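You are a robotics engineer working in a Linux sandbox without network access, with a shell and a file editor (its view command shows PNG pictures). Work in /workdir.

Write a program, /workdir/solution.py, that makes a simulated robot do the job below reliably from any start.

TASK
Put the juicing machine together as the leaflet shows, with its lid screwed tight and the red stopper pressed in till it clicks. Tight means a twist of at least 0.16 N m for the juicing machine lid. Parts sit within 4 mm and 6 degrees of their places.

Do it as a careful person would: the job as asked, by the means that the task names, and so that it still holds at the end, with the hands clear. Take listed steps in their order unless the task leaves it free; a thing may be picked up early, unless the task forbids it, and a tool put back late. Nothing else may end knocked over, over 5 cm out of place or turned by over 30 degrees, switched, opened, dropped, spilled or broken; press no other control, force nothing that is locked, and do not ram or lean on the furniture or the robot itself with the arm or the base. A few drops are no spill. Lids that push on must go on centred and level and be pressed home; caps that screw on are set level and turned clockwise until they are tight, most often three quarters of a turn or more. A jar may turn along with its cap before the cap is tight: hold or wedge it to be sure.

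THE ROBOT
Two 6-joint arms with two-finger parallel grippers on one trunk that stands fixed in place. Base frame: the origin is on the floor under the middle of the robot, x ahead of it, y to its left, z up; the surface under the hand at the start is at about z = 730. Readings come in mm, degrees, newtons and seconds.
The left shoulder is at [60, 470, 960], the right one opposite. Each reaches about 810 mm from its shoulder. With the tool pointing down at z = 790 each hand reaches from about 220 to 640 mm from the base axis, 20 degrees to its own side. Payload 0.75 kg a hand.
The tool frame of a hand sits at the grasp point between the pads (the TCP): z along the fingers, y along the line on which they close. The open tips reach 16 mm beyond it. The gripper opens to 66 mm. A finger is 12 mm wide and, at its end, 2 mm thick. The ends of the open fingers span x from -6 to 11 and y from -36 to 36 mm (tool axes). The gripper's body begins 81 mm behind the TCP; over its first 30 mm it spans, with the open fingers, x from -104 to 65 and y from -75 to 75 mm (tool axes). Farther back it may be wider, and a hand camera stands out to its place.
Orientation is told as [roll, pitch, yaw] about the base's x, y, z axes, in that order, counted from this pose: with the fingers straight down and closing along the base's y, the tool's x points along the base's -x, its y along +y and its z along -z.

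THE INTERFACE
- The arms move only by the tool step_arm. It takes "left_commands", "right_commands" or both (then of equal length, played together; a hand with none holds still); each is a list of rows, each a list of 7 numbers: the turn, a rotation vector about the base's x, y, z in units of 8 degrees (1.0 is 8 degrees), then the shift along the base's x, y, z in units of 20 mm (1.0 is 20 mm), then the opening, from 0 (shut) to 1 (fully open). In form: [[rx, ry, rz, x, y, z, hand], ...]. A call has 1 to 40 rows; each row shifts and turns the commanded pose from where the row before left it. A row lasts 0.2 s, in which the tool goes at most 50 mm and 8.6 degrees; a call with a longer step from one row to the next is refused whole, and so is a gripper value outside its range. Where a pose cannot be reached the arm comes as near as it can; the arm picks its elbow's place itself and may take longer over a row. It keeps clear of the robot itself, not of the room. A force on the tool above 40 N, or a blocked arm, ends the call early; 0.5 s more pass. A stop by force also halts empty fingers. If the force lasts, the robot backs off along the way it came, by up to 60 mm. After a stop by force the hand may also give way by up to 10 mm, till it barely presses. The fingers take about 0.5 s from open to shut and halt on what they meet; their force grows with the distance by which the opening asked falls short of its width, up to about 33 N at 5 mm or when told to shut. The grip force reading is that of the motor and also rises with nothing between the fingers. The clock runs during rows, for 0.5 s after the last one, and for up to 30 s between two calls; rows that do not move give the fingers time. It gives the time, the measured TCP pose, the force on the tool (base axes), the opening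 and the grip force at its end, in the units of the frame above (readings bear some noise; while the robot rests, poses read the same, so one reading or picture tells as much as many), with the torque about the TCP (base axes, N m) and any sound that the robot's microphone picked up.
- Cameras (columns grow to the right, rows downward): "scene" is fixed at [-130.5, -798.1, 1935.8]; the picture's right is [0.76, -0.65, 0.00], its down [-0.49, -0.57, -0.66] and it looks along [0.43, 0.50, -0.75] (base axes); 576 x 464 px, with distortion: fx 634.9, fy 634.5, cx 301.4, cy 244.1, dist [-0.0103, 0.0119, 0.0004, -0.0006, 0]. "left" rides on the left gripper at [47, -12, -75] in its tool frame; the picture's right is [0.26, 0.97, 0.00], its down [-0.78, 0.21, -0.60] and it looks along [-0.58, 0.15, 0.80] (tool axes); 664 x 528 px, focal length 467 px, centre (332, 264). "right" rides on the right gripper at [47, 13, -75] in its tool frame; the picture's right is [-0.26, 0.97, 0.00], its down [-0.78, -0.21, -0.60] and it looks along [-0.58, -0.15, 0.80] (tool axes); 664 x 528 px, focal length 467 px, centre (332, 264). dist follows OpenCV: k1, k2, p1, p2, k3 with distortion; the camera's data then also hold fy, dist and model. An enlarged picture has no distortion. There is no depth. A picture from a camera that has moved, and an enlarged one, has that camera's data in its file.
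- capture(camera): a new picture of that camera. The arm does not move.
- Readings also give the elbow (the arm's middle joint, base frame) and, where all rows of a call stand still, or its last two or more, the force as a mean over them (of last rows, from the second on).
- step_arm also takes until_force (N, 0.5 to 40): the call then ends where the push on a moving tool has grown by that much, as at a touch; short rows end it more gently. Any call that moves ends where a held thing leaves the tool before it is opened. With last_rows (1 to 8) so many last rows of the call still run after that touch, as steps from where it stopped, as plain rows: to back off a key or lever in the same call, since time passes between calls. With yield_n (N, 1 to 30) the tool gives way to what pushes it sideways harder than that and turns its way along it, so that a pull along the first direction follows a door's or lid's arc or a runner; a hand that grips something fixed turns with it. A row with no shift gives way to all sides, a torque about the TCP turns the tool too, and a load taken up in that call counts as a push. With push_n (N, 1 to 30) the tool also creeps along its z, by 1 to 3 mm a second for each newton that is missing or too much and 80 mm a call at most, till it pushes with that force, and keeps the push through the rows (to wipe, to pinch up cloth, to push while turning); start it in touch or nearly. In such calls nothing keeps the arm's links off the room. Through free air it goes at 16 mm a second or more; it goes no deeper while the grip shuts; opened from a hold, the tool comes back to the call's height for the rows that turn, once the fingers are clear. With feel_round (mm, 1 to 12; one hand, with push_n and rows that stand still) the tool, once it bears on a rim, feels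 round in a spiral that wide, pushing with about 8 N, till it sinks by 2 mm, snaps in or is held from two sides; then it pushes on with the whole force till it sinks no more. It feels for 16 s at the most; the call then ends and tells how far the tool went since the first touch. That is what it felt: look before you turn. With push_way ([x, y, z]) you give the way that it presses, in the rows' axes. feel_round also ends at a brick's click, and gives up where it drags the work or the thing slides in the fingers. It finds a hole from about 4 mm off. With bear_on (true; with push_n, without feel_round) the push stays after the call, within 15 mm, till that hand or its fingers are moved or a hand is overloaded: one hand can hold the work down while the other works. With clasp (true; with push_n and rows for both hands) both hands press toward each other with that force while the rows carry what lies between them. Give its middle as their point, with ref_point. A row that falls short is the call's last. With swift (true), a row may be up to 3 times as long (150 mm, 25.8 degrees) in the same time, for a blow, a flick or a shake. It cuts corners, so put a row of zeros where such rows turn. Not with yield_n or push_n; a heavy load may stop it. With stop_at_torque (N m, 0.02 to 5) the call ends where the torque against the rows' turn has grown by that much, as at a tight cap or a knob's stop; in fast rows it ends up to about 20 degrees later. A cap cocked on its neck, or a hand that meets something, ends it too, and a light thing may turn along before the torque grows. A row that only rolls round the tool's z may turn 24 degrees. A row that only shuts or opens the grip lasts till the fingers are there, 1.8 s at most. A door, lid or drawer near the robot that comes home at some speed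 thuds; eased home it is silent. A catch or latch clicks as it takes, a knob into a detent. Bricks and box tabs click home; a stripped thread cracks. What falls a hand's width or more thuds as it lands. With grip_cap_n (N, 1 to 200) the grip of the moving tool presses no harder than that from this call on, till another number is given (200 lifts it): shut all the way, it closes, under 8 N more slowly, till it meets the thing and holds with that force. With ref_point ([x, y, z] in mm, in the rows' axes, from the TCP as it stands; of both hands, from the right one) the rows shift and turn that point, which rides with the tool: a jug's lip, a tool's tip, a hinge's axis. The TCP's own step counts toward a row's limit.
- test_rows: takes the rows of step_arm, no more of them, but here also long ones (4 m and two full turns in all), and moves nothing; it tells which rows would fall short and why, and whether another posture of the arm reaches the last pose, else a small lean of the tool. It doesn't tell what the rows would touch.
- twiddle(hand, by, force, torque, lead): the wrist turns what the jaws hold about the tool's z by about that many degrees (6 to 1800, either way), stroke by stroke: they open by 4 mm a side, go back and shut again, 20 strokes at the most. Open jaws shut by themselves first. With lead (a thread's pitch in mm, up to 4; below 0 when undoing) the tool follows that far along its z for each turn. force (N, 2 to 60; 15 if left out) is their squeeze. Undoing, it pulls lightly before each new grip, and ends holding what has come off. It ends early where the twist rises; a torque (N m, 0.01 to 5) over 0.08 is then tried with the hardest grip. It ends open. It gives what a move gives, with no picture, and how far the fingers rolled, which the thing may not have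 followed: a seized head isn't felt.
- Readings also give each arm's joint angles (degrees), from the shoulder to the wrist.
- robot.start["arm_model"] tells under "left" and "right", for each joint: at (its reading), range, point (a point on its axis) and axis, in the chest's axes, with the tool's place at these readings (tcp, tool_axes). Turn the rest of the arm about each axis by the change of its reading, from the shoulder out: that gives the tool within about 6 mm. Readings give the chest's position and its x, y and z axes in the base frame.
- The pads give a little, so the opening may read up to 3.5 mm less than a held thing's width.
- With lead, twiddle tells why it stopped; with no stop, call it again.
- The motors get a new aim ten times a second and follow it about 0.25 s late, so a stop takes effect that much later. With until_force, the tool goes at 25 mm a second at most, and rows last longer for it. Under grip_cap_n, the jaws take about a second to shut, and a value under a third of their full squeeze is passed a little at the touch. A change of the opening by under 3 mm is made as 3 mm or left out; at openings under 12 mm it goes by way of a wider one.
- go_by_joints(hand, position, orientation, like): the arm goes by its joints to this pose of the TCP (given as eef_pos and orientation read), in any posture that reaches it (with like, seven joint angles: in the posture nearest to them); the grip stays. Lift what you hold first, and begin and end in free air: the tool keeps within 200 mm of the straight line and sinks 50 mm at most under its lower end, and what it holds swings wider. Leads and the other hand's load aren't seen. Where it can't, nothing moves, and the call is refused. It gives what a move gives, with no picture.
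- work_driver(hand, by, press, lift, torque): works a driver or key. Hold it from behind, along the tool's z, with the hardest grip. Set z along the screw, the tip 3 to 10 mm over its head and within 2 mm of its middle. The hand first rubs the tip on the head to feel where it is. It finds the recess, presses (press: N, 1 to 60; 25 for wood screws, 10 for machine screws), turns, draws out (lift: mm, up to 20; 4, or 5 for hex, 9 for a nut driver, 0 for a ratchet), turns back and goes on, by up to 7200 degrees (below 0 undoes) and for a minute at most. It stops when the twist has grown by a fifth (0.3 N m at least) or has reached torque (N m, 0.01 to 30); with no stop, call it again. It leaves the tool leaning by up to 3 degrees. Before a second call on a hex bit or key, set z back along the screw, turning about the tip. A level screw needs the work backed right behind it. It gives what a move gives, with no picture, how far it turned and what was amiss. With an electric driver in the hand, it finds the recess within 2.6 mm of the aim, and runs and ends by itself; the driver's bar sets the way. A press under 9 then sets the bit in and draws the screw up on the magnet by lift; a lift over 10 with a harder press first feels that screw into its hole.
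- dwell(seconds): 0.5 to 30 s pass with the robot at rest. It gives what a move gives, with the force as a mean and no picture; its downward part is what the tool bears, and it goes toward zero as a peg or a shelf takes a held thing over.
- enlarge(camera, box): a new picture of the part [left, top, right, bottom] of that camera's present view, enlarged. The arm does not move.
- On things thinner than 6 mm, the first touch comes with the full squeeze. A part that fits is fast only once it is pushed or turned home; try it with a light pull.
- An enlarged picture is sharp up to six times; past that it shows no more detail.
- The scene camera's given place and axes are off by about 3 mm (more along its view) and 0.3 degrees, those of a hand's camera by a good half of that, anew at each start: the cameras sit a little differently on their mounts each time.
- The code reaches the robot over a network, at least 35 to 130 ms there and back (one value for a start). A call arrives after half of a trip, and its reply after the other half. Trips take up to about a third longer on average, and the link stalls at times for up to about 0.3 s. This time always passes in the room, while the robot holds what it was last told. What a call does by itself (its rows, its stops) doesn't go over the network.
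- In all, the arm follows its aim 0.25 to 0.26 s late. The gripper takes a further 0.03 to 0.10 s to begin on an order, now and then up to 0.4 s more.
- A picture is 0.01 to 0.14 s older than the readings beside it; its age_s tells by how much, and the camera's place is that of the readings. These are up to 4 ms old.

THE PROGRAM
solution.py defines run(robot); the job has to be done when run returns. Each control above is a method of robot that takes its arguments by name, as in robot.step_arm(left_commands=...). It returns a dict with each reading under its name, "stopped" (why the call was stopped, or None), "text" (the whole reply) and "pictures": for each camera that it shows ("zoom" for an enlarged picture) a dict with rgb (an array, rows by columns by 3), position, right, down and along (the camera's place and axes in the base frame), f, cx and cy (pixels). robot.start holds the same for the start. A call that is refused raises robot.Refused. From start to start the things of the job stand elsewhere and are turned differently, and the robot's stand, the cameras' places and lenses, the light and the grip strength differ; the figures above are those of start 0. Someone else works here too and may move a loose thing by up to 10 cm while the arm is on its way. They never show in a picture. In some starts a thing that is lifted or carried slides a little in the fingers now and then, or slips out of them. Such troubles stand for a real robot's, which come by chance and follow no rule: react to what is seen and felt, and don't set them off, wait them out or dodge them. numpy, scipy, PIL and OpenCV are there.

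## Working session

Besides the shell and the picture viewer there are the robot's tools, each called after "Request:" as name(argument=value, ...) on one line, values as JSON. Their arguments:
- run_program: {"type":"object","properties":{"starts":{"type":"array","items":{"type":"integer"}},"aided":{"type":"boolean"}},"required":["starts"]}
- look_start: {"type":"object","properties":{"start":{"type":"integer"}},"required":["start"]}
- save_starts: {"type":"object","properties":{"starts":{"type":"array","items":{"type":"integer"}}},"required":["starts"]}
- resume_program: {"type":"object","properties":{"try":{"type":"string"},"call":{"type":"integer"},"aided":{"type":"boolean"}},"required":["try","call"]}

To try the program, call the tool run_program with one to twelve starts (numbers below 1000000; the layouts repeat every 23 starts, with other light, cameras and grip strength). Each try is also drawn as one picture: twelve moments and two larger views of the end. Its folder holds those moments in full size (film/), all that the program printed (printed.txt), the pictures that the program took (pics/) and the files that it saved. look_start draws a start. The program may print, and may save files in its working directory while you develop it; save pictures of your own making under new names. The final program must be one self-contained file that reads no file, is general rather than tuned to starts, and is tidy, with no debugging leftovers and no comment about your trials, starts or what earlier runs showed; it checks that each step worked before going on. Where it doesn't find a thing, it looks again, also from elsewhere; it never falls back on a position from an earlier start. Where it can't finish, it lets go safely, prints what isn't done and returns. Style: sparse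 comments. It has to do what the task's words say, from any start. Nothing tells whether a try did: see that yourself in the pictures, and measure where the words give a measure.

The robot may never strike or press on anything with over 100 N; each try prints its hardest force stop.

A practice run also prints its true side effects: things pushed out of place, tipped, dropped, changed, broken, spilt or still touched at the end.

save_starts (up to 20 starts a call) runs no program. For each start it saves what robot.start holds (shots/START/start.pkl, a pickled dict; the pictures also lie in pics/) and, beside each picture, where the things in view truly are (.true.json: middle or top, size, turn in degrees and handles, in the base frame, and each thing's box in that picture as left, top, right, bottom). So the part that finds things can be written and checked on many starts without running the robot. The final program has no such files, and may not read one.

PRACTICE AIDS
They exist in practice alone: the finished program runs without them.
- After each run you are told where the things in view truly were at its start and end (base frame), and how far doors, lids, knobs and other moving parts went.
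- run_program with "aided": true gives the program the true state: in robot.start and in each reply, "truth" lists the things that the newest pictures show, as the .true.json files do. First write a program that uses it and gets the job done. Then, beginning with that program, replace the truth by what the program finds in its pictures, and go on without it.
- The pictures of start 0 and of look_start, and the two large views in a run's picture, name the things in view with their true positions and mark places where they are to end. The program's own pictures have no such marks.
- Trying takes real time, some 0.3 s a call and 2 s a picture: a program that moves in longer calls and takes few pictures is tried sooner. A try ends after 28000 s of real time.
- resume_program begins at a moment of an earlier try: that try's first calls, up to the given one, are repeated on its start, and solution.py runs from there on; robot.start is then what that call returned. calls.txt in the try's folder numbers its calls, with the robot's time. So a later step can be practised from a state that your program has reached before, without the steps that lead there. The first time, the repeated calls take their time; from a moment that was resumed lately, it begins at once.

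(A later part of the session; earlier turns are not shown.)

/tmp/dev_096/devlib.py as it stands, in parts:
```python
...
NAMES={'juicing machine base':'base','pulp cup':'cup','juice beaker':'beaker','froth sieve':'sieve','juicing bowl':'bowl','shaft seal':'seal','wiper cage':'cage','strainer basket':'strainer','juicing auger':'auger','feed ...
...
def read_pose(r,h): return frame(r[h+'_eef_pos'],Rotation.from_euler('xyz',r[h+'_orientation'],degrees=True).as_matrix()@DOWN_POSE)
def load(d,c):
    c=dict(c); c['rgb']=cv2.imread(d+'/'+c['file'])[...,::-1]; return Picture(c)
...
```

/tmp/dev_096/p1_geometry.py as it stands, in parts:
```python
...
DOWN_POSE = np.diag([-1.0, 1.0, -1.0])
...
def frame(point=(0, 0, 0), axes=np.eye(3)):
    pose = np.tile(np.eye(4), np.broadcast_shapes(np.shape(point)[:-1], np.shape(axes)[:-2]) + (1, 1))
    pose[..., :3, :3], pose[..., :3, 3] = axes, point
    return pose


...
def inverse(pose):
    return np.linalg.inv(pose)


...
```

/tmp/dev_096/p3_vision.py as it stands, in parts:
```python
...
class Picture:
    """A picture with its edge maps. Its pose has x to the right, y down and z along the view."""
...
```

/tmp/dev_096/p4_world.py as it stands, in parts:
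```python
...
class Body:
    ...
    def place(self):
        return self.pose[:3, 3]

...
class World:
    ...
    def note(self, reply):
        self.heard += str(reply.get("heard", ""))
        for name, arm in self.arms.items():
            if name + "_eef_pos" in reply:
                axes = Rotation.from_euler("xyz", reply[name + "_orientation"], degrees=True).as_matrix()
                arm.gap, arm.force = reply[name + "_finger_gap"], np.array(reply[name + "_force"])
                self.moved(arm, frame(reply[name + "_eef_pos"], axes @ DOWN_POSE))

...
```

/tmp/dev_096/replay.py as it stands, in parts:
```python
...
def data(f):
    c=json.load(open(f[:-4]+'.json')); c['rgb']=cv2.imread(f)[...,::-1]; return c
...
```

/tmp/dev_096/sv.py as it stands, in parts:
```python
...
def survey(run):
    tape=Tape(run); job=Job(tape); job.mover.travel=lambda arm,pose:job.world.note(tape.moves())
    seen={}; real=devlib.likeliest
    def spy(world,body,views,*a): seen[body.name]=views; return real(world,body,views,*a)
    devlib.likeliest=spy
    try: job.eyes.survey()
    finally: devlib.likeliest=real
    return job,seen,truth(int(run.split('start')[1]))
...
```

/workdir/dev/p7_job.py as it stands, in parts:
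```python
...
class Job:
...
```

```bash
cd /workdir && cat dev/p2_shapes.py && cat dev/harness.py && cat dev/V.py && cat dev/sol_full.py && ls shots | head -50 && ls | head -40
```

```text
# ---------------------------------------------------------------- the parts

DECK = 140.0
JUICE_SIDE, PULP_SIDE = 215.0, 145.0
SPOUT_RADIUS, SPOUT_TOP = 109.5, 24.0
RING_RADIUS, PLATE_TOP = 125.3, 11.0


def tray_shape():
    solids, lines = [Hull(box((-174, 174), (-159, 159), (0, 4.5)))], []
    for angle, half, side in ((0, 175, 140), (90, 160, 155), (180, 175, 140), (270, 160, 155)):
        solids.append(Hull(box((half - 2.7, half - 0.3), (-side - 10, side + 10), (0, 8.7), angle)))
        lines += [box([half - inset], (-side, side), [z], angle) for inset, z in ((0, 9), (3, 9), (0, 0.5))]
    return Shape(solids, lines=lines)


def base_shape():
    half = [(-153, 105), (-148, 117), (-136, 121.6), (-55, 121.6), (58.3, 62.8), (71, 47), (76.5, 22)]
    outline = half + [(x, -y) for x, y in half[::-1]]
    seats = [tuple(polar(RING_RADIUS, side)[:2]) for side in (JUICE_SIDE, PULP_SIDE)]
    solids = [Hull([(x, y, z) for x, y in outline for z in (0, 10)]),
              Lathe([(66, 10), (69.4, 22), (69.4, DECK), (9.6, DECK), (9.6, 156), (7.3, 157), (7.3, 183), (0, 186)]),
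              Lathe([(69.4, DECK), (69.4, 156), (65, 156), (65, DECK)])]
    solids += [Lathe([(42.5, 10), (42.5, 15), (39, 15), (39, 10)], at) for at in seats]
    rings = [(69.6, 128.6), (7.7, 183.2), (10, 155.7)]
    rings += [(r, 156.1, 0, 0, *span) for r in (65.0, 69.5) for span in ((-132, 132), (158, 202))]
    rings += [(r, z, *at) for at in seats for r, z in ((42.4, 14.7), (39.4, 14.3))]
    lines = [[(x, y, z) for x, y in outline + outline[:1]] for z in (3.7, 9.8)]
    return Shape(solids, rings, [(71, 40, 70.8, 120), (7.6, 158, 7.6, 182), (10, 143, 10, 155)], lines)


def bowl_shape():
    pulp, juice = ((62, 115), (-10.5, 10.5), (1.2, 21.5), PULP_SIDE), ((62, 99), (-10.5, 10.5), (1.2, 16.5), JUICE_SIDE)
    x, y, _ = polar(SPOUT_RADIUS, JUICE_SIDE)
    solids = [Lathe([(15.5, 0), (62.5, 0), (64.5, 85), (61.5, 85), (59, 5), (15.5, 5), (15.5, 0)], opaque=False),
              Hull(box(*pulp)), Hull(box(*juice)),
              Lathe([(7, 0), (11.5, 0), (11.5, SPOUT_TOP), (7, SPOUT_TOP), (7, 0)], (x, y))]
    rings = [(64.7, 84.7), (61.5, 85), (62.3, 0.8), (58.5, 5.3), (15.5, 2.7),
             (11.6, 24.2, x, y), (7.2, 24.1, x, y), (11.2, -0.5, x, y)]
    cones = [(62.5, 0, 64.5, 85), (11.5, 0, 11.5, 23, x, y)]
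    return Shape(solids, rings, cones, box_edges(*pulp) + box_edges(*juice), contrast=0.6)


def cage_shape():
    hoops = [Lathe([(53, 52.5), (57.7, 52.5), (57.7, 62), (53, 61), (53, 52.5)]),
             Lathe([(47, 0), (55.7, 1), (55.7, 8), (47, 8), (47, 0)])]
    bars = Lathe([(54, 8), (56, 53)], opaque=False)
    rings = [(57.8, 62), (53, 60.8), (53.2, 52.5), (57.5, 52.3), (55.8, 8), (47, 8), (55.5, 1.6), (47.2, 0.3)]
    return Shape(hoops + [bars], rings)


CUP_PROFILE = [(0, 0), (36.5, 0), (43, 95), (40, 95), (33.7, 4), (0, 4)]
SHAPES = {
    "base": base_shape(),
    "beaker": Shape([Lathe(CUP_PROFILE, opaque=False)],
                    [(43, 95), (40, 95), (41.8, 72), (40.5, 51.8), (39, 29.8), (36.4, 0), (33.9, 4.5)],
                    [(36.5, 0, 43, 95)], contrast=0.5),
    "cup": Shape([Lathe(CUP_PROFILE)], [(42.9, 95), (40, 95), (36.5, 0.5)], [(36.5, 0, 43, 95)]),
    "sieve": Shape([Lathe([(0, 0), (25, 0), (38, 17), (38.5, 26.5), (46, 26.5), (46, 31), (35.5, 31), (34, 18),
                           (23.5, 2.5), (0, 2.5)])],
                   [(46, 31), (35.5, 31.1), (45.8, 26.6), (34, 18), (38, 17), (25, 0)], [(25, 0, 37, 16)]),
    "bowl": bowl_shape(),
    "seal": Shape([Lathe([(10.5, 1.5), (15, 0), (15, 5), (18.6, 5), (19, 19), (10.5, 19), (10.5, 1.5)])],
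                  [(19, 19), (10.5, 19.1), (18.6, 5), (15.2, 0), (10.7, 1.7)],
                  [(18.8, 5, 19, 19), (15.4, 0.5, 15.4, 5)]),
    "cage": cage_shape(),
    "strainer": Shape([Lathe([(30, 0), (39, 1), (39, 8), (50.5, 67.5), (59, 67.5), (59.3, 74), (48.8, 74),
                              (47.5, 65.5), (37, 8), (30, 8), (30, 0)])],
                      [(59.3, 74), (48.8, 74), (58.8, 67.5), (47.5, 65.5), (38.7, 7.5), (39.2, 1.4)],
                      [(39.4, 8, 50.4, 67)]),
    "auger": Shape([Lathe([(0, 0), (26.4, 0), (33, 30), (34, 49.6), (20, 57.4), (10.8, 57.4), (10.7, 78), (0, 80)])],
                   [(10.7, 78), (10.9, 57.4), (34, 49.7), (27, 0.3)], [(10.9, 58, 10.9, 78)], contrast=0.75),
    "lid": Shape([Lathe([(66, 0), (70.3, 0), (70.3, 15), (60, 14.8), (66, 0)]),
                  Lathe([(60, 14.8), (27, 15.5), (27, 81), (24, 81), (24, 12)], opaque=False)],
                 [(70.2, 15), (60, 14.8), (69.8, -0.5), (26.8, 79.8), (24, 80), (27, 15.5)], [(27, 15, 27, 80)],
                 contrast=0.85),
    "hopper": Shape([Lathe([(27.8, 1), (31.3, 0), (31, 17), (54.6, 43), (53, 44), (28, 18), (23, 17.5), (23, 14),
                            (28, 14), (27.8, 1)])],
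                    [(54.6, 43.3), (22.8, 17.5), (31.4, 0.2), (27.8, 1)], [(31.3, 0, 31, 16), (30.6, 17, 54.5, 43)]),
    "pusher": Shape([Lathe([(0, 0), (21.3, 1), (21.3, 52), (27.6, 52), (28, 55.8), (14, 56.8), (16.8, 84.3),
                            (13, 89.7), (0, 90)])],
                    [(27.8, 56.2), (27.5, 51.5), (16.8, 84.3), (13, 89.7), (14, 56.8), (21.8, 1.8)],
                    [(21.3, 2, 21.3, 52), (14, 57, 16.9, 84)], contrast=0.85),
    "stopper": Shape([Lathe([(0, 0), (6.6, 0), (6.6, 14), (10.8, 14), (10.8, 29.5), (9, 31.4), (0, 31.4)])],
                     [(6.6, 0.4), (10.9, 14.1), (10.2, 31.5)], [(6.7, 1, 6.7, 14), (10.9, 14, 10.9, 30)]),
    "tray": tray_shape(),
}


def finger_shape(side):
    sections = [(16, -6, 7, 0, 2.5), (-40, -23, 24, 5, 24), (-50, -27, 28, 6, 26), (-71, -20, 20, 7, 26)]
    return Shape([Hull([(x, side * y, z) for z, x0, x1, y0, y1 in sections for x in (x0, x1) for y in (y0, y1)], 2.0)])


FINGERS = {side: finger_shape(side) for side in (-1, 1)}
PALM = Shape([Hull(box((-22, 30), (-75, 75), (-100, -71)), 2.0), Hull(box((-42, 28), (-32, 32), (-215, -100)), 2.0),
              Hull(box((-118, -42), (-24, 24), (-152, -108)), 2.0)])
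LINK = Shape([Hull(box((-28, 28), (-32, 32), (-20, 320)))])
STAND_FRONT, STAND_BOTTOM, STAND_TOP = 177.0, 770.0, 837.0
STAND = Shape([Hull(box((-150, STAND_FRONT), (-520, 520), (STAND_BOTTOM, STAND_TOP)), -2.0)])
"""dev only: wraps the robot, logs calls, truth and pictures"""
import sys; sys.path.insert(0,'/workdir/dev')
import devlib,traceback,json
from devlib import *
class Spy:
    def __init__(s,robot):
        s.robot=robot; s.start=robot.start; s.Refused=robot.Refused; s.calls=[]; s.truth={}; s.t=0; s.take(robot.start); s.last={}; s.n0=0
    def take(s,r):
        s.fresh={NAMES[t['name']]:t for t in r.get('truth',[]) if t['name'] in NAMES}; s.truth.update(s.fresh); s.t=r.get('time',s.t)
    def __getattr__(s,k):
        def f(**a):
            r=getattr(s.robot,k)(**a); s.take(r)
            if 'left_eef_pos' in r: s.last={q:v for q,v in r.items() if q not in('pictures','truth')}
            s.calls.append((k,a,{q:v for q,v in r.items() if q not in('pictures','truth','arm_model')}))
            s.pics=r.get('pictures')
            extra=[l for l in r['text'].split('\n') if not l.startswith(('left_','right_','left joints','right joints','chest','time','stops so far','stopped in'))] if k not in('capture','enlarge') else []
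            if r.get('stopped') or extra: P('   !!',k,r.get('stopped'),extra)
            return r
        return f
LOG=None; SPY=None
def P(*a): print('%4.0f #%d'%(SPY.t,SPY.n0+len(SPY.calls)),*a,file=LOG,flush=True)
def wrap(cls,name,before=None,after=None):
    if not hasattr(cls,name): return
    f=getattr(cls,name)
    def g(s,*a,**k):
        if before: before(s,*a,**k)
        r=f(s,*a,**k)
        if after: after(s,r,*a,**k)
        return r
    setattr(cls,name,g)
def true_off(n):
    T=SPY.truth
    if n not in T or 'base' not in T: return ''
    t=T[n]; B=true_pose(T['base']); c=carry(inverse(B),t['centre'])
    return 'true%s in base %s z %s tilt %s yaw %.0f'%('' if n in SPY.fresh else '(old)',c[:2].round(1),np.array(t['foot_top_z'])-730,t['tilt'],wrapped(t['yaw']-T['base']['yaw']))
def instrument():
    def look_after(w,found,name,*a,**k):
        P('    look',name,' '.join('%s%s%.0f'%(b.name[:5].replace(' ',''),'?' if b.vague else ':',100*v) for b,v in found.items()) or 'NONE')
        if SAVE:
            pic=w.picture; e,_=w.edges(pic,w.known()); cv2.imwrite('o%04d.jpg'%(SPY.n0+len(SPY.calls)),draw(pic,e) if len(e.points) else pic.rgb[...,::-1])
    wrap(World,'look',after=look_after)
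    def reach_after(m,r,arm,pose,within=1,point=None,*a,**k):
        t=twist_between(arm.pose,pose); P('   reach',arm.name,t[:3].round(1),(t[3:]/DEG).round(1))
    wrap(Mover,'reach',after=reach_after)
    def nudge_after(m,r,arm,pose,point,*a,**k):
        if k.get('touching'): t=twist_between(arm.pose,pose); P('   nudge',arm.name,'z %.1f'%(arm.place[2]-730),t[:3].round(1),(t[3:]/DEG).round(1),arm.force)
    wrap(Mover,'nudge',after=nudge_after)
    wrap(Mover,'jaws',after=lambda m,r,arm,gap,**k:P('   jaws',gap,'->',arm.gap,r[arm.name+'_grasp_force']))
    def exam_after(e,r,body,*a,**k):
        j=JOB; p=inverse(j.base.pose)@body.pose; arm=body.parent if isinstance(body.parent,Arm) else None
        s='%.2f in base %s'%(r,carry(p,body.shape.middle)[:2].round(1))+' z %.1f'%p[2,3]
        if body.name in j.seats and j.seats[body.name].offset(body)[0]<60: s+=' off %.1f z %.1f tilt %.1f'%j.seats[body.name].offset(body)
        P('  held' if arm else '  free',body.name,s,*(('F',arm.force) if arm else ()),'|',true_off(body.name))
    wrap(Eyes,'examine',after=exam_after)
    def refind_after(e,r,body,views):
        t=SPY.truth.get(body.name,{}); ev=[v.evidence(body,body.pose[None],False) for v in views]
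        P('  refind',body.name,'%.2f'%r,body.middle.round(),'tilt %.0f'%tilt_of(body.pose),'shares',np.round(LAST[0],2),'ev',[(round(float(a[0]),2),round(float(b[0]),2)) for a,b in ev],'n',[len(e.world.edges(v.picture,[body])[0].points) for v in views],'| true',t.get('centre'),t.get('tilt'))
    LAST=[0]; wrap(Eyes,'trial',after=lambda e,r,*a:LAST.__setitem__(0,r))
    wrap(Eyes,'refind',after=refind_after)
    def spot_after(e,r,arm,body,*a):
        if r in (0,1): return
        t=SPY.truth.get(body.name,{}); v=View(e.world,e.world.picture,e.world.cameras[arm.name]); ev=v.evidence(body,body.pose[None],False)
        P('  SPOT',body.name,'%.2f'%r,'ev %.2f/%.2f'%(ev[0][0],ev[1][0]),body.middle.round(),'tilt %.0f'%tilt_of(body.pose),'miss %.0f'%norm(body.middle-t.get('centre',0)),'true tilt',t.get('tilt'),'' if body.name in SPY.fresh else '(old)')
    wrap(Eyes,'spot',after=spot_after)
    wrap(Hands,'choose',after=lambda j,r,arm,body,*a,**k:P(' choose',body.name,'cost %.1f'%r[2],'z at pick',(body.pose@r[0])[:3,2],*(('put',r[1][:3,2],r[1][:3,3].round()) if r[1] is not None else ())))
    def strain_after(m,r,arm,pose,force,*a,**k):
        if force[2]<0: P('   strain',force[2],'z %.1f'%(arm.place[2]-730),twist_between(arm.pose,pose)[:2].round(1),arm.force)
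    wrap(Mover,'strain',after=strain_after)
    wrap(Mover,'roll',after=lambda m,r,arm,*a,**k:P('   roll',a,'j6 %.0f'%arm.joints(arm.read)[5],'z %.1f'%(arm.place[2]-730),r[arm.name+'_ft_torque'][2],arm.force))
    if 1: wrap(Job,"best_pull",after=lambda j,r,*a:P('  pull',r[0].round(),'%.1f'%r[1],'base',j.base.place.round(1),'%.1f'%bearing(j.base.pose[:,0]),'true',true_pose(SPY.truth['base'])[:2,3].round() if 'base' in SPY.truth else '',SPY.truth.get('base',{}).get('yaw',-90)+90,[a.force for a in j.arms.values()]))
    for cls,ns in ((Job,('pull_base','make_room','move','install','dropped','locate','stand_back','review')),(Eyes,('survey','inspect','watch','scan')),(Hands,('approach','pick','lower','release','press','screw','set_aside'))):
        for n in ns: wrap(cls,n,before=lambda j,*a,n=n,**k:P(('' if n in('survey','pull_base','install') else ' ')+n.upper(),*[getattr(x,'name',x) for x in a if isinstance(x,(str,Body,Arm,Exception))]))
    def inst_after(j,r,body):
        T(body.name); checkpoint(j,body.name)
    wrap(Job,'install',after=inst_after); wrap(Job,'pull_base',after=lambda j,r,*a:checkpoint(j,'pull'))
    def say(*a):
        e=sys.exc_info()[1]; tb=traceback.extract_tb(e.__traceback__) if e else []
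        P('SAY',*a,' < '.join('%s:%d'%(t.name,t.lineno) for t in tb[::-1] if 'harness' not in t.filename))
    devlib.print=say
def full(robot,resume=None):
    job=begin(robot,resume)
    def go():
        if resume is not None: Eyes.survey=lambda s:None
        try: job.assemble()
        except Failure as e: P('EXC gave up',e,job.todo); print('gave up',job.todo); job.withdraw()
    guarded(go,job)
def checkpoint(job,tag):
    w=job.world; keep=w.robot,job.mover.robot,w.lenses,getattr(w,'picture',None); w.robot=job.mover.robot=w.picture=None
    pickle.dump((SPY.n0+len(SPY.calls),job),open('ck_%s.pkl'%tag,'wb')); w.robot,job.mover.robot,w.lenses,w.picture=keep
    P('CHECKPOINT',tag)
SAVE=True
def begin(robot,resume=None):
    global LOG,SPY,JOB
    LOG=open('log.txt','w'); SPY=Spy(robot); instrument()
    if 'pictures' in robot.start and robot.start['time']==0: JOB=Job(SPY); return JOB
    SPY.n0,old=pickle.load(open(resume,'rb')); JOB=rebuild(old,SPY)
    return JOB
def rebuild(old,robot):
    w=old.world; w.robot=robot
    for n,b in w.things.items(): b.shape=SHAPES['tray' if 'tray' in n else n]
    keep=devlib.World; devlib.World=lambda r:w
    job=Job(robot); devlib.World=keep
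    for n,b in w.things.items(): b.grip=getattr(b,'grip',None) or GRIPS.get(n)
    for b in w.things.values(): b.swings=getattr(b,'swings',0)
    if not hasattr(w,'seen'):
        w.seen=set()
        for a in w.arms.values(): a.sag=SAG
        for b in w.things.values(): b.fallen=False
    for k in ('todo','owner','main'):
        if hasattr(old,k): setattr(job,k,getattr(old,k))
    return job
def finish():
    pickle.dump(SPY.calls,open('calls.pkl','wb')); import resource; P('cpu %.0f mem %d'%(time.process_time(),resource.getrusage(0).ru_maxrss/1000))
def T(*names): P('  TRUTH',*['%s: %s;'%(n,true_off(n)) for n in names])
def guarded(f,job=None):
    try: f()
    except Exception as e:
        tb=traceback.extract_tb(e.__traceback__); P('EXC',type(e).__name__,e,' < '.join('%s:%d'%(t.name,t.lineno) for t in tb[::-1] if 'harness' not in t.filename)); print(type(e).__name__,e)
    if job: checkpoint(job,'end')
    finish()
def afresh(robot,number,first,n0):
    """a new Job in the middle of an earlier try: parts before `first` are seated, the rest are where the truth has them"""
    global LOG,SPY,JOB
    LOG=open('log.txt','w'); SPY=Spy(robot); SPY.n0=n0; instrument(); now=robot.start
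    SPY.start=pickle.load(open('/workdir/shots/%d/start.pkl'%number,'rb')); JOB=job=Job(SPY); w=job.world; w.note(now)
    old={}
    for f in glob.glob('/workdir/shots/%d/pics/*.true.json'%number)+glob.glob('/workdir/shots/%d/pics/*.true.json'%(number%23)):
        d=json.load(open(f))
        for t in (d['things'] if isinstance(d,dict) else d):
            if t['name'] in NAMES: old.setdefault(NAMES[t['name']],t)
    SPY.capture(camera='scene'); T={**old,**SPY.truth}; order=list(SEATS); job.todo=order[order.index(first):]
    for n,k in (('base','base'),('left tray','trayL'),('right tray','trayR')):
        w.put(w.things[n],true_pose(T[k]),np.r_[2,2,0.3,0.002,0.002,DEG]); w.things[n].vague=False
    for n in order:
        b=w.things[n]
        if n not in job.todo: w.put(b,shifted(job.seats[n].pose,-UP*5*(n=='lid')),spread(1,0.5),job.base); b.vague=False
        elif n!=first: job.eyes.assume(b,frame(true_pose(T[n])[:3,3],about('z',T[n]['yaw']+180))@resting(b) if n=='stopper' else true_pose(T[n]))
    for a in w.arms.values(): a.opening=min(a.gap/66,1)
    return job
"""V.py runs... : verdict from the logs of aided runs"""
import sys,glob,re
Z=dict(cup=11,beaker=11,sieve=80,bowl=140,seal=140,cage=145,strainer=145,auger=160,lid=214,hopper=279,pusher=247,stopper=152)
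for run in sys.argv[1:]:
  for d in sorted(glob.glob('/workdir/runs/%s_start*'%run)):
    t=open(d+'/log.txt').read(); bad=[]
    for n,z in Z.items():
        m=re.findall(r'TRUTH %s: true(\S*) in base \[(.*?)\] z \[ *(\S+) .*?tilt (\d+)'%n,t)
        if not m: bad.append(n+'?'); continue
        old,xy,zz,tilt=m[-1]
        if abs(float(zz)-z)>1.1 or int(tilt)>2 or old: bad.append('%s%s z%s t%s'%(n,old,zz,tilt))
    tz=[float(x) for x in re.findall(r'roll \(2, 1.*?z \S+ (\S+) ',t)]
    F=max([float(x) for x in re.findall(r'strain .* (\S+?) *\]\n',t)] or [0])
    print(d.split('/')[-1],'snap' if 'heard: snap' in t else 'NO SNAP','torque',tz[-1:],'maxF',F,bad or 'ok')
import sys; sys.path.insert(0,'/workdir/dev')
from harness import *
def run(robot):
    full(robot)
0
1
10
11
12
13
14
15
16
17
18
19
2
20
205
21
210
22
227
236
246
3
4
5
6
7
8
9
__pycache__
dev
mont.py
pics
runs
shots
solution.py
start0
```

```bash
cd /workdir && cat dev/replay.py | head -60; cat dev/sv.py | head -60; ls runs | tail -50; ls runs/096*/ | head -30; ls runs/096*/pics | head -40; df -h /workdir | tail -1; nproc
```

```text
"""offline helpers: pictures of a run by call number, and the world at a checkpoint brought forward by the readings"""
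import sys; sys.path.insert(0,'/workdir/dev')
import devlib,json
from devlib import *
import harness
def pictures(run):
    d='/workdir/runs/'+run; calls=[l.split() for l in open(d+'/calls.txt')]
    shots=[int(c[0]) for c in calls if c[-1] in('capture','enlarge')]
    files=sorted((f for f in glob.glob(d+'/pics/*.png') if not os.path.basename(f).startswith('000')),key=lambda f:int(os.path.basename(f).split('_')[0]))
    assert len(files)==len(shots),(len(files),len(shots))
    return dict(zip(shots,files))
def data(f):
    c=json.load(open(f[:-4]+'.json')); c['rgb']=cv2.imread(f)[...,::-1]; return c
def world_at(run,ck,call):
    """the checkpoint's world, moved on by the readings up to this call"""
    d='/workdir/runs/'+run; n0,old=pickle.load(open(d+'/ck_%s.pkl'%ck,'rb')); job=harness.rebuild(old,None); w=job.world
    for k,a,r in pickle.load(open(d+'/calls.pkl','rb'))[n0:call]:
        if k=='step_arm': w.note(r)
    return job
def shot(w,run,call,name):
    p=Picture(data(pictures(run)[call])); p.camera=w.cameras[name]
    if name in w.arms: w.moved(w.arms[name],p.pose@inverse(w.mounts[name]))
    w.picture=p; return p
"""replays the survey of logged runs offline: python3 dev/sv.py dirs..."""
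import sys; sys.path.insert(0,'/workdir/dev')
import devlib,json,re
from devlib import *
from replay import pictures,data
class Tape:
    class Refused(Exception): pass
    def __init__(s,run):
        d='/workdir/runs/'+run; s.calls=pickle.load(open(d+'/calls.pkl','rb')); s.files=pictures(run); s.i=0
        k=next(i for i,c in enumerate(s.calls) if c[0]=='capture')
        s.start=dict([c for c in s.calls[:k] if c[0]=='step_arm'][-1][2])
        s.start['pictures']={'scene':data(d+'/pics/000_scene.png'),'left':data(s.files[k+1]),'right':data(s.files[k+2])}
    def moves(s):
        while s.calls[s.i][0]=='step_arm': s.i+=1
        return s.calls[s.i-1][2]
    def capture(s,camera,key=None):
        s.moves(); assert s.calls[s.i][1]['camera']==camera; s.i+=1
        return {'pictures':{key or camera:data(s.files[s.i])}}
    def enlarge(s,camera,box): return s.capture(camera,'zoom')
def truth(n):
    T={}
    for f in glob.glob('/workdir/shots/%d/pics/*.true.json'%(n%23)):
        d=json.load(open(f))
        for t in (d['things'] if isinstance(d,dict) else d):
            if t['name'] in NAMES: T[NAMES[t['name']]]=t
    return T
def survey(run):
    tape=Tape(run); job=Job(tape); job.mover.travel=lambda arm,pose:job.world.note(tape.moves())
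    seen={}; real=devlib.likeliest
    def spy(world,body,views,*a): seen[body.name]=views; return real(world,body,views,*a)
    devlib.likeliest=spy
    try: job.eyes.survey()
    finally: devlib.likeliest=real
    return job,seen,truth(int(run.split('start')[1]))
def tint(view,body,pose):
    eye=carry(inverse(pose),view.eye[:3,3]); pts=body.shape.skin(SKIN_STEP)[::7]; pts=pts[~body.shape.hides(frame(),eye,pts)]
    _,whole,free=view.sample(pose[None],pts); t=view.tint[whole[0,:,1],whole[0,:,0],0][free[0]]
    return np.median(t) if free.mean()>0.3 else np.nan
if __name__=='__main__':
  for run in sys.argv[1:]:
    run=run.rstrip('/').split('/')[-1]
    try: job,seen,T=survey(run)
    except Exception as e: print(run,'ERR',repr(e)[:80]); continue
    off={n:norm((job.things[n].middle-T[n]['centre'])[:2]) for n in SEATS if n in T and n!='bowl'}
    out=[]
    for n in ('cup','beaker'):
        if n not in T: continue
        b=min((job.things[k] for k in('cup','beaker')),key=lambda b:norm(b.middle-T[n]['centre']))
        out.append(n+' '+' '.join('%.1f'%tint(v,job.things[n],b.pose) for v in seen[n]))
    print(run,' | '.join(out),'WRONG' if max(off.values())>12 else '',{n:round(v) for n,v in off.items() if v>12} or '',flush=True)
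078_start223
078_start224
078_start225
078_start226
078_start227
078_start228
078_start229
078_start230
080_start227
081_start227
082_start230
083_start216
084_start231
084_start232
084_start233
084_start234
084_start235
084_start236
084_start237
084_start238
084_start239
084_start240
084_start241
084_start242
085_start236
086_start236
088_start236
089_start216
090_start230
091_start201
091_start216
091_start225
091_start230
092_start201
092_start216
092_start225
093_start243
093_start244
093_start245
093_start246
093_start247
093_start248
093_start249
093_start250
093_start251
093_start252
093_start253
093_start259
095_start246
096_start246
calls.pkl
calls.txt
ck_beaker.pkl
ck_bowl.pkl
ck_cup.pkl
ck_end.pkl
ck_pull.pkl
ck_sieve.pkl
film
film.png
log.txt
o0006.jpg
o0007.jpg
o0009.jpg
o0011.jpg
o0013.jpg
o0015.jpg
o0017.jpg
o0019.jpg
o0021.jpg
o0023.jpg
o0025.jpg
o0027.jpg
o0028.jpg
o0031.jpg
o0032.jpg
o0040.jpg
o0041.jpg
o0043.jpg
o0044.jpg
000_left.json
000_left.png
000_right.json
000_right.png
000_scene.json
000_scene.png
004_zoom.json
004_zoom.png
005_zoom.json
005_zoom.png
006_zoom.json
006_zoom.png
007_left.json
007_left.png
008_right.json
008_right.png
010_left.json
010_left.png
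013_left.json
013_left.png
015_left.json
015_left.png
018_left.json
018_left.png
021_right.json
021_right.png
023_right.json
023_right.png
026_right.json
026_right.png
028_right.json
028_right.png
031_right.json
031_right.png
034_left.json
034_left.png
035_zoom.json
035_zoom.png
038_left.json
038_left.png
/dev/vda        252G   40G   42G  50% /
2
```

```bash
cd /workdir && cat dev/devlib.py && python3 - <<'E'
import glob,json
for d in sorted(glob.glob('shots/*'),key=lambda s:int(s.split('/')[1])):
    T={}
    for f in glob.glob(d+'/pics/*.true.json'):
        j=json.load(open(f))
        for t in (j['things'] if isinstance(j,dict) else j):
            T.setdefault(t['name'],t)
    print(d,[(n[:12],[round(v) for v in t.get('centre',t.get('top',[0,0]))[:2]],round(t['yaw'])) for n,t in T.items() if 'tray' in n or 'base' in n])
E
```

```text
"""loads the parts of the solution into one namespace for offline work"""
import glob,os,pickle,sys,time
HERE=os.path.dirname(os.path.abspath(__file__))
for _f in sorted(glob.glob(HERE+'/p[0-9]_*.py')): exec(compile(open(_f).read(),_f,'exec'),globals())
cv2.setNumThreads(1)
np.set_printoptions(precision=2,suppress=True,linewidth=170)
NAMES={'juicing machine base':'base','pulp cup':'cup','juice beaker':'beaker','froth sieve':'sieve','juicing bowl':'bowl','shaft seal':'seal','wiper cage':'cage','strainer basket':'strainer','juicing auger':'auger','feed hopper':'hopper','food pusher':'pusher','juicing machine lid':'lid','spout stopper':'stopper','juicing machine fittings tray':'trayR','juicing machine parts tray':'trayL'}
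OFFS={'base':(37.5,0,0),'bowl':(18.7,0,0)}
def true_pose(t):
    n=NAMES[t['name']]; R=about('z',t['yaw']+90)
    z=t['foot_top_z'][0]
    if z==735: z=TRAY
    return frame(np.array([*t['centre'][:2],z])+R@OFFS.get(n,(0,0,0)),R)
def shape_of(n): return SHAPES['tray' if n.startswith('tray') else n]
def read_pose(r,h): return frame(r[h+'_eef_pos'],Rotation.from_euler('xyz',r[h+'_orientation'],degrees=True).as_matrix()@DOWN_POSE)
def load(d,c):
    c=dict(c); c['rgb']=cv2.imread(d+'/'+c['file'])[...,::-1]; return Picture(c)
def draw(pic,E,sup=None,s=1,gamma=.7):
    im=(255*(pic.rgb[...,::-1]/255.)**gamma).astype(np.uint8); im=cv2.resize(im,None,fx=s,fy=s,interpolation=cv2.INTER_CUBIC)
    for i,u in enumerate(E.pixels):
        q=1 if sup is None else min(1,sup[i]*2)
        cv2.circle(im,tuple(np.round(((u+.5)*s-.5)*16).astype(int)),12,(0,int(255*q),255 if q<.6 else 0),-1,cv2.LINE_AA,4)
    return im
def tile(ims,cols,f='/tmp/a.png',s=1):
    h=max(i.shape[0] for i in ims); w=max(i.shape[1] for i in ims); rows=(len(ims)+cols-1)//cols
    W=np.zeros((h*rows,w*cols,3),np.uint8)
    for j,i in enumerate(ims): W[j//cols*h:j//cols*h+i.shape[0],j%cols*w:j%cols*w+i.shape[1]]=i
    cv2.imwrite(f,cv2.resize(W,None,fx=s,fy=s,interpolation=cv2.INTER_AREA))
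shots/0 [('juicing mach', [484, -5], -84), ('juicing mach', [502, -328], -90)]
shots/1 [('juicing mach', [575, 52], -84), ('juicing mach', [558, -283], -91), ('juicing mach', [543, 381], -87)]
shots/2 [('juicing mach', [553, 98], -92), ('juicing mach', [549, -250], -82)]
shots/3 [('juicing mach', [529, -62], -88), ('juicing mach', [495, -365], -90), ('juicing mach', [493, 304], -86)]
shots/4 [('juicing mach', [500, 47], -85), ('juicing mach', [547, -327], -90)]
shots/5 [('juicing mach', [503, 58], -90), ('juicing mach', [545, -265], -90), ('juicing mach', [538, 405], -96)]
shots/6 [('juicing mach', [521, -64], -88), ('juicing mach', [505, -374], -90), ('juicing mach', [490, 293], -93)]
shots/7 [('juicing mach', [507, 45], -88), ('juicing mach', [550, -282], -94), ('juicing mach', [535, 360], -94)]
shots/8 [('juicing mach', [486, -56], -87), ('juicing mach', [495, 265], -90), ('juicing mach', [511, -371], -87)]
shots/9 [('juicing mach', [460, -39], -88)]
shots/10 [('juicing mach', [474, -50], -83), ('juicing mach', [517, -372], -92), ('juicing mach', [495, 265], -90)]
shots/11 [('juicing mach', [508, 33], -90), ('juicing mach', [545, -265], -90)]
shots/12 [('juicing mach', [523, 51], -88), ('juicing mach', [562, -275], -87), ('juicing mach', [537, 388], -93)]
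shots/13 [('juicing mach', [509, -58], -87), ('juicing mach', [503, -397], -88), ('juicing mach', [490, 269], -95)]
shots/14 [('juicing mach', [522, 4], -94), ('juicing mach', [495, -315], -90), ('juicing mach', [495, 315], -90)]
shots/15 [('juicing mach', [535, -50], -84), ('juicing mach', [530, 265], -90), ('juicing mach', [554, -389], -95)]
shots/16 [('juicing mach', [498, 96], -94), ('juicing mach', [545, -215], -90)]
shots/17 [('juicing mach', [494, -60], -93), ('juicing mach', [495, -365], -90), ('juicing mach', [495, 265], -90)]
shots/18 [('juicing mach', [534, 56], -89), ('juicing mach', [563, -313], -88)]
shots/19 [('juicing mach', [451, 10], -90), ('juicing mach', [507, -328], -89)]
shots/20 [('juicing mach', [450, -9], -89), ('juicing mach', [499, -338], -88), ('juicing mach', [492, 309], -88)]
shots/21 [('juicing mach', [493, 0], -93), ('juicing mach', [513, -318], -89), ('juicing mach', [495, 315], -90)]
shots/22 [('juicing mach', [557, -46], -87), ('juicing mach', [545, 265], -90)]
shots/205 [('juicing mach', [493, 0], -93), ('juicing mach', [513, -318], -89), ('juicing mach', [495, 315], -90)]
shots/210 [('juicing mach', [529, -61], -88), ('juicing mach', [495, -365], -90)]
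shots/227 [('juicing mach', [450, -9], -89), ('juicing mach', [499, -338], -88)]
shots/236 [('juicing mach', [521, -64], -88), ('juicing mach', [505, -374], -90), ('juicing mach', [490, 293], -93)]
shots/246 [('juicing mach', [498, 96], -94)]
```

```bash
cd /workdir && head -40 runs/093_start246/calls.txt | cut -c1-200; ls runs/093_start246; cat runs/093_start246/pics/007_left.json | head -c 900; echo; for d in runs/*; do n=$(ls $d/pics 2>/dev/null | wc -l); c=$([ -f $d/calls.pkl ] && echo pk); [ $n -gt 20 ] && echo -n "$(basename $d)$c "; done; echo; sed -n 1,172p dev/p3_vision.py
```

```text
1 2.9 s step_arm
2 5.7 s step_arm
3 5.8 s enlarge
4 5.8 s enlarge
5 5.9 s enlarge
6 7.5 s capture
7 7.8 s capture
8 10.5 s step_arm
9 10.6 s capture
10 13.3 s step_arm
11 13.3 s capture
12 15.7 s step_arm
13 15.8 s capture
14 18.7 s step_arm
15 18.8 s capture
16 25.1 s step_arm
17 25.2 s capture
18 27.9 s step_arm
19 28.0 s capture
20 30.3 s step_arm
21 30.4 s capture
22 33.3 s step_arm
23 33.3 s capture
24 49.1 s step_arm
25 49.1 s capture
26 54.2 s step_arm
27 54.3 s capture
28 54.6 s enlarge
29 55.9 s step_arm
30 57.0 s step_arm
31 58.0 s step_arm
32 58.0 s capture
33 58.2 s enlarge
34 60.1 s step_arm
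35 61.1 s step_arm
36 62.0 s step_arm
37 63.0 s step_arm
38 64.0 s step_arm
39 64.9 s step_arm
40 66.0 s step_arm
calls.txt
film
film.png
pics
printed.txt
solution.py
{"position": [199.5, 225.3, 1092.6], "right": [0.5159, 0.8532, -0.0764], "down": [0.5278, -0.2463, 0.8128], "along": [0.6747, -0.4597, -0.5774], "f": 467.0, "cx": 332.0, "cy": 264.0, "age_s": 0.024}
059_start133pk 061_start133pk 062_start1pk 062_start133pk 062_start14pk 062_start2pk 062_start4pk 062_start5pk 063_start138pk 063_start141pk 063_start145pk 063_start146pk 063_start149pk 063_start150pk 063_start154pk 063_start156pk 063_start157pk 063_start159pk 064_start138pk 064_start146pk 064_start150pk 064_start158pk 064_start159pk 064_start160pk 065_start201 065_start202 065_start203 065_start204 065_start205 065_start206 065_start207 065_start208 065_start209 065_start210 067_start205pk 068_start205pk 069_start205pk 070_start1pk 070_start2pk 071_start1pk 071_start2pk 071_start3pk 071_start4pk 071_start5pk 071_start6pk 071_start7pk 071_start8pk 072_start4pk 073_start4pk 074_start4pk 075_start2pk 076_start8pk 077_start211pk 077_start212pk 077_start213pk 077_start214pk 077_start215pk 077_start216pk 077_start217pk 077_start218pk 077_start219pk 077_start220pk 078_start216pk 078_start217pk 078_start221pk 078_start222pk 078_start223pk 078_start224pk 078_start225pk 078_start226pk 078_start227pk 078_start228pk 078_start229pk 078_start230pk 080_start227pk 081_start227pk 082_start230pk 083_start216pk 084_start231 084_start232 084_start233 084_start234 084_start235 084_start236 084_start237 084_start238 084_start239 084_start240 084_start241 084_start242 088_start236pk 091_start201pk 091_start216pk 091_start225pk 091_start230pk 092_start201pk 092_start216pk 092_start225pk 093_start243 093_start244 093_start245 093_start246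 093_start247 093_start248 093_start249 093_start250 093_start251 093_start252 093_start253 093_start259 095_start246pk 096_start246pk 
# ---------------------------------------------------------------- pictures

class Picture:
    """A picture with its edge maps. Its pose has x to the right, y down and z along the view."""
    BINS = 8

    def __init__(self, data):
        self.f, self.centre = float(data["f"]), np.array([data["cx"], data["cy"]]) - 0.5
        axes = np.stack([data["right"], data["down"], data["along"]], 1)
        self.pose = frame(data["position"], Rotation.from_matrix(axes).as_matrix())
        self.rgb = np.ascontiguousarray(data["rgb"][..., :3])
        if data.get("dist") is not None:
            lens = np.array([[self.f, 0, self.centre[0]], [0, data.get("fy", self.f), self.centre[1]], [0, 0, 1]])
            plain = np.array([[self.f, 0, self.centre[0]], [0, self.f, self.centre[1]], [0, 0, 1]])
            self.rgb = cv2.undistort(self.rgb, lens, np.array(data["dist"], float), None, plain)
        self.size = np.array(self.rgb.shape[1::-1])
        level = cv2.GaussianBlur(np.log(self.rgb.astype(np.float32) + 25), (0, 0), 1.0)
        gx, gy = (cv2.Sobel(level, -1, i, 1 - i, scale=1 / 8) for i in (1, 0))
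        self.tensor = np.dstack([(gx * gx).sum(2), (gx * gy).sum(2), (gy * gy).sum(2)])
        self.grain = max(float(np.sqrt(np.median(self.tensor[..., 0] + self.tensor[..., 2]))), 0.004)
        self.ridges, self.maps = None, {}

    def project(self, pose, points):
        local = (points - pose[:3, 3]) @ pose[:3, :3]
        depth = np.maximum(local[..., 2], 1e-3)
        return self.centre + self.f * local[..., :2] / depth[..., None], local[..., 2]

    def rays(self, pose, pixels):
        flat = (np.asarray(pixels, float) - self.centre) / self.f
        return np.concatenate([flat, np.ones(flat.shape[:-1] + (1,))], -1) @ pose[:3, :3].T

    def inside(self, pixels, border=4):
        return ((pixels > border) & (pixels < self.size - 1 - border)).all(-1)

    def quality(self, strength):
        over = np.maximum(strength - 1.2 * self.grain, 0)
        return over / (over + 2.0 * self.grain)

    def crossings(self, pixels, normals, reach):
        """Offsets and qualities of the edges that cross each normal."""
        offsets = np.arange(-reach - 1, reach + 1.1, 1.0)
        along = normals[:, ::-1] * (1, -1)
        tensor = 0
        for slide in (-1.5, 0, 1.5):
            at = ((pixels + slide * along)[:, None] + offsets[:, None] * normals[:, None]).astype(np.float32)
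            tensor = tensor + cv2.remap(self.tensor, at[..., 0], at[..., 1], cv2.INTER_LINEAR) / 3
        nx, ny = normals[:, :1], normals[:, 1:]
        across = tensor[..., 0] * nx * nx + 2 * tensor[..., 1] * nx * ny + tensor[..., 2] * ny * ny
        strength = np.sqrt(np.maximum(across - 4 * (tensor[..., 0] + tensor[..., 2] - across), 0))
        before, here, after = strength[:, :-2], strength[:, 1:-1], strength[:, 2:]
        peak = (here >= before) & (here > after)
        fine = (after - before) / np.maximum(4 * here - 2 * before - 2 * after, 1e-9)
        quality = self.quality(here) * peak
        best = np.argsort(-quality, axis=1)[:, :4]
        return np.take_along_axis(offsets[1:-1] + fine * peak, best, 1), np.take_along_axis(quality, best, 1)

    def edge_map(self, blur):
        """For each direction, how near each pixel is to an edge; texture counts for little."""
        if self.ridges is None:
            xx, xy, yy = np.moveaxis(self.tensor, 2, 0)
            angle = 0.5 * np.arctan2(2 * xy, xx - yy)
            strength = np.sqrt(np.hypot(xx - yy, 2 * xy))
            rows, columns = np.indices(strength.shape, np.float32)
            dx, dy = np.cos(angle), np.sin(angle)
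            thin = np.ones(strength.shape, bool)
            for way in (-1, 1):
                thin &= strength >= cv2.remap(strength, columns + way * dx, rows + way * dy, cv2.INTER_LINEAR)
            weight, place = self.quality(strength) * thin, angle / np.pi * self.BINS
            half = self.BINS / 2
            apart = (abs((place - k + half) % self.BINS - half) for k in range(self.BINS))
            self.ridges = [np.uint8(255 * weight * np.clip(1.6 - 1.2 * bins, 0, 1)) for bins in apart]
        if blur not in self.maps:
            maps = np.array([cv2.GaussianBlur(np.float32(ridge), (0, 0), blur) for ridge in self.ridges])
            maps = np.minimum(maps * np.float32(blur * 2.5 / 255), 1)
            maps -= maps.mean(0)
            maps[:, [0, -1]] = maps[:, :, [0, -1]] = 0
            self.maps[blur] = np.int8(np.round(127 * maps))
        return self.maps[blur]

    def match(self, pixels, normals, blur):
        """Edge evidence at the pixels (any leading axes) for edges with these normals."""
        maps = self.edge_map(blur)
        bins = np.round(np.arctan2(normals[..., 1], normals[..., 0]) / np.pi * self.BINS).astype(np.int32) % self.BINS
        x = np.clip(pixels[..., 0] + 0.5, 0, self.size[0] - 1).astype(np.int32)
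        y = np.clip(pixels[..., 1] + 0.5, 0, self.size[1] - 1).astype(np.int32)
        return maps.ravel()[(bins * self.size[1] + y) * self.size[0] + x] / np.float32(127)


class Edges:
    """The visible edge points of some bodies in one picture, and how they move with each body."""

    def __init__(self, picture, eye, bodies, screens, spacing=5.0, border=4):
        rows = []
        for owner, (shape, pose) in enumerate(bodies):
            middle = carry(pose, shape.middle)
            away = norm(middle - eye[:3, 3])
            pixel, depth = picture.project(eye, middle)
            if away > 2 * shape.size and (depth < 0 or not picture.inside(pixel, -2 * picture.f * shape.size / depth)):
                continue
            step = max(spacing * max(away, 100) / picture.f, 0.8)
            points, tangents, numbers = shape.edges(carry(inverse(pose), eye[:3, 3]), step)
            rows.append(np.c_[carry(pose, points), tangents @ pose[:3, :3].T, np.full(len(points), owner), numbers,
                              np.full(len(points), step), np.tile(pose[:3, 3], (len(points), 1))])
        rows = np.concatenate(rows) if rows else np.zeros((0, 12))
        pixels, depth = picture.project(eye, rows[:, :3])
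        rows = rows[(depth > 30) & picture.inside(pixels, border)]
        for shape, pose in screens:
            if len(rows):
                rows = rows[~shape.hides(pose, eye[:3, 3], rows[:, :3])]
        self.points, self.owner, self.number = rows[:, :3], rows[:, 6].astype(int), rows[:, 7].astype(int)
        self.pixels, self.depth = picture.project(eye, self.points)
        flat = (self.pixels - picture.centre) / picture.f
        slope = (eye[:3, :2].T - flat[:, :, None] * eye[:3, 2]) * (picture.f / self.depth)[:, None, None]
        tangents = np.einsum("nij,nj->ni", slope, rows[:, 3:6])
        length = np.linalg.norm(tangents, axis=1) + 1e-9
        self.normals = tangents[:, ::-1] * (1, -1) / length[:, None]
        self.scale = picture.f / self.depth
        self.length = rows[:, 8] * length / self.scale
        self.by_body = np.concatenate([slope, np.cross((self.points - rows[:, 9:])[:, None], slope)], 2)
        self.by_eye = -np.concatenate([slope, np.cross((self.points - eye[:3, 3])[:, None], slope)], 2)


def search(picture, edges, motion, rng, keep=6):
    """Likely values of unit-normal unknowns that shift the edge points by motion (points, 2, unknowns)."""
    chosen = rng.permutation(len(motion))[:450]
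    pixels, normals = edges.pixels[chosen].astype(np.float32), edges.normals[chosen]
    flat = motion[chosen].reshape(2 * len(chosen), -1)
    _, sizes, ways = np.linalg.svd(flat / np.sqrt(len(chosen)), full_matrices=False)
    ways, sizes = ways[sizes > 0.25], sizes[sizes > 0.25]
    if not len(sizes) or sizes[0] < 1.2:
        return [np.zeros(motion.shape[2])]
    shift = (flat @ ways.T).T.astype(np.float32)
    count = 4000 if sizes[0] > 12 else 700
    tries = rng.normal(size=(count, len(sizes))) * np.where(sizes > 0.2 * sizes[0], 1.2, 0.5)
    tries[0] = 0
    for blur in [6, 6, 3, 3, 1.5, 1.5, 1.5][0 if sizes[0] > 12 else 2 if sizes[0] > 4 else 4:]:
        at = pixels + (tries.astype(np.float32) @ shift).reshape(len(tries), -1, 2)
        score = picture.match(at, normals, blur).mean(1) - 0.002 * (tries ** 2).sum(1)
        best = []
        for i in np.argsort(-score)[:300]:
            if all(norm((tries[i] - other) * sizes) > 1.5 * blur for other in best):
                best.append(tries[i])
                if len(best) == 12:
                    break
        best = np.array(best)
        parents = best[(len(best) * rng.random(600) ** 2).astype(int)]
        tries = np.r_[best, parents + rng.normal(size=parents.shape) * np.minimum(0.45 * blur / sizes, 0.5)]
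    return [np.zeros(motion.shape[2])] + list(best[:keep] @ ways)


def settle(picture, edges, motion, start, prior, widths=(2.0, 1.4, 1.0, 0.8), reach=6):
    """Fits the edge points to the picture's edges, from this start, against a unit-normal prior at `prior`.

    Returns the unknowns, their information matrix, each point's support and the fit's merit.
    """
    rate = np.einsum("ni,nik->nk", edges.normals, motion)
    offsets, quality = picture.crossings(edges.pixels + motion @ start, edges.normals, reach)
    offsets = offsets + (rate @ start)[:, None]
    # The points of an edge share the model's error, so a whole edge counts as a few readings at most.
    edge = edges.owner * 100 + edges.number
    stretch = np.maximum(np.bincount(edge, edges.length)[edge] / 3, 15)
    noise = (0.3 ** 2 + (0.3 * edges.scale) ** 2) * np.maximum(stretch / np.maximum(edges.length, 0.05), 1)
    values = start
    for width in np.repeat(widths, 2):
        width = np.hypot(width, 0.22 * edges.scale)[:, None]
        weights = quality * np.exp(-0.5 * ((offsets - (rate @ values)[:, None]) / width) ** 2)
        share = weights / (weights.sum(1, keepdims=True) + 0.2)
        information = np.eye(len(start)) + rate.T @ (rate * (share.sum(1) / noise)[:, None])
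        values = np.linalg.solve(information, prior + rate.T @ ((share * offsets).sum(1) / noise))
    support = weights.max(1)
    merit = (support * np.minimum(edges.length * edges.scale, 8)).sum() / 12 - 0.5 * norm(values - prior) ** 2
    return values, information, support, merit
```

```bash
cd /workdir && cat > dev/sv2.py <<'E'
"""replays a survey from the pictures alone"""
import sys; sys.path.insert(0,'/workdir/dev')
import devlib,json,re
from devlib import *
from replay import data
from sv import truth
S0=pickle.load(open('/workdir/shots/0/start.pkl','rb'))
MOUNT={h:inverse(read_pose(S0,h))@Picture(S0['pictures'][h]).pose for h in('left','right')}
def pose_of(c): return frame(c['position'],Rotation.from_matrix(np.stack([c['right'],c['down'],c['along']],1)).as_matrix())
def reading(h,c):
    p=pose_of(c)@inverse(MOUNT[h])
    return {h+'_eef_pos':p[:3,3],h+'_orientation':Rotation.from_matrix(p[:3,:3]@DOWN_POSE.T).as_euler('xyz',degrees=True),h+'_finger_gap':66,h+'_force':[0,0,0]}
class Tape:
    class Refused(Exception): pass
    def __init__(s,run):
        d='/workdir/runs/'+run
        s.files=sorted((f for f in glob.glob(d+'/pics/*.png') if not os.path.basename(f).startswith('000')),key=lambda f:int(os.path.basename(f).split('_')[0]))[:13]
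        s.start={'pictures':{n:data(d+'/pics/000_%s.png'%n) for n in('scene','left','right')}}
        for h in('left','right'): s.start.update(reading(h,s.start['pictures'][h]))
    def peek(s,k): return next(f for f in s.files if f.endswith(k+'.png'))
    def capture(s,camera,key=None):
        f=s.peek(key or camera); s.files.remove(f); return {'pictures':{key or camera:data(f)}}
    def enlarge(s,camera,box): return s.capture(camera,'zoom')
def setup(run):
    tape=Tape(run); job=Job(tape)
    job.mover.travel=lambda arm,pose:job.world.note(reading(arm.name,json.load(open(tape.peek(arm.name)[:-4]+'.json'))))
    return job,tape
def true_trays(n):
    T={}
    for d in glob.glob('/workdir/shots/*'):
        if int(d.split('/')[-1])%23==n%23:
            for f in glob.glob(d+'/pics/*.true.json'):
                j=json.load(open(f))
                for t in (j['things'] if isinstance(j,dict) else j):
                    if t['name'] in NAMES: T[NAMES[t['name']]]=t
    for f in glob.glob('/workdir/runs/*/calls.pkl'): pass
    return T
def runs():
    seen={}
    for d in sorted(glob.glob('/workdir/runs/*_start*')):
        fs=sorted((f for f in glob.glob(d+'/pics/*.png') if not os.path.basename(f).startswith('000')),key=lambda f:int(os.path.basename(f).split('_')[0]))
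        kinds=''.join(os.path.basename(f).split('_')[1][0] for f in fs[:13])
        if kinds=='zzzlrllllrrrr' and os.path.exists(d+'/pics/000_scene.png'): seen[int(d.split('start')[1])]=d.split('/')[-1]
    return seen
if __name__=='__main__':
    R=runs(); print(len(R),list(R.values()))
E
python3 dev/sv2.py; python3 - <<'E'
import sys; sys.path.insert(0,'/workdir/dev')
from sv2 import *
t=time.time(); job,tape=setup('096_start246'); job.eyes.survey(); print(time.time()-t)
for n,b in job.things.items(): print(n,b.place.round())
print(tape.start['pictures']['scene']['position'])
E
```

```text
37 ['092_start216', '078_start217', '078_start221', '078_start222', '078_start223', '078_start224', '092_start225', '078_start226', '078_start227', '078_start228', '078_start229', '091_start230', '084_start231', '084_start232', '084_start233', '084_start234', '084_start235', '084_start236', '084_start237', '084_start238', '084_start239', '084_start240', '084_start241', '084_start242', '092_start201', '093_start243', '093_start244', '093_start245', '096_start246', '093_start247', '093_start248', '093_start249', '093_start250', '093_start251', '093_start252', '093_start253', '093_start259']
16.892995595932007
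base [531.  92. 730.]
beaker [ 515. -118.  735.]
cup [ 516. -318.  735.]
sieve [ 430. -218.  735.]
bowl [630. 502. 735.]
seal [ 318. -222.  735.]
cage [ 643. -148.  730.]
strainer [ 644. -300.  730.]
auger [522. 363. 735.]
lid [445. 504. 735.]
hopper [646. 348. 735.]
pusher [418. 358. 735.]
stopper [ 439. -161.  746.]
left tray [540. 433. 730.]
right tray [ 435. -217.  730.]
[145.0, 796.8, 1605.2]
```

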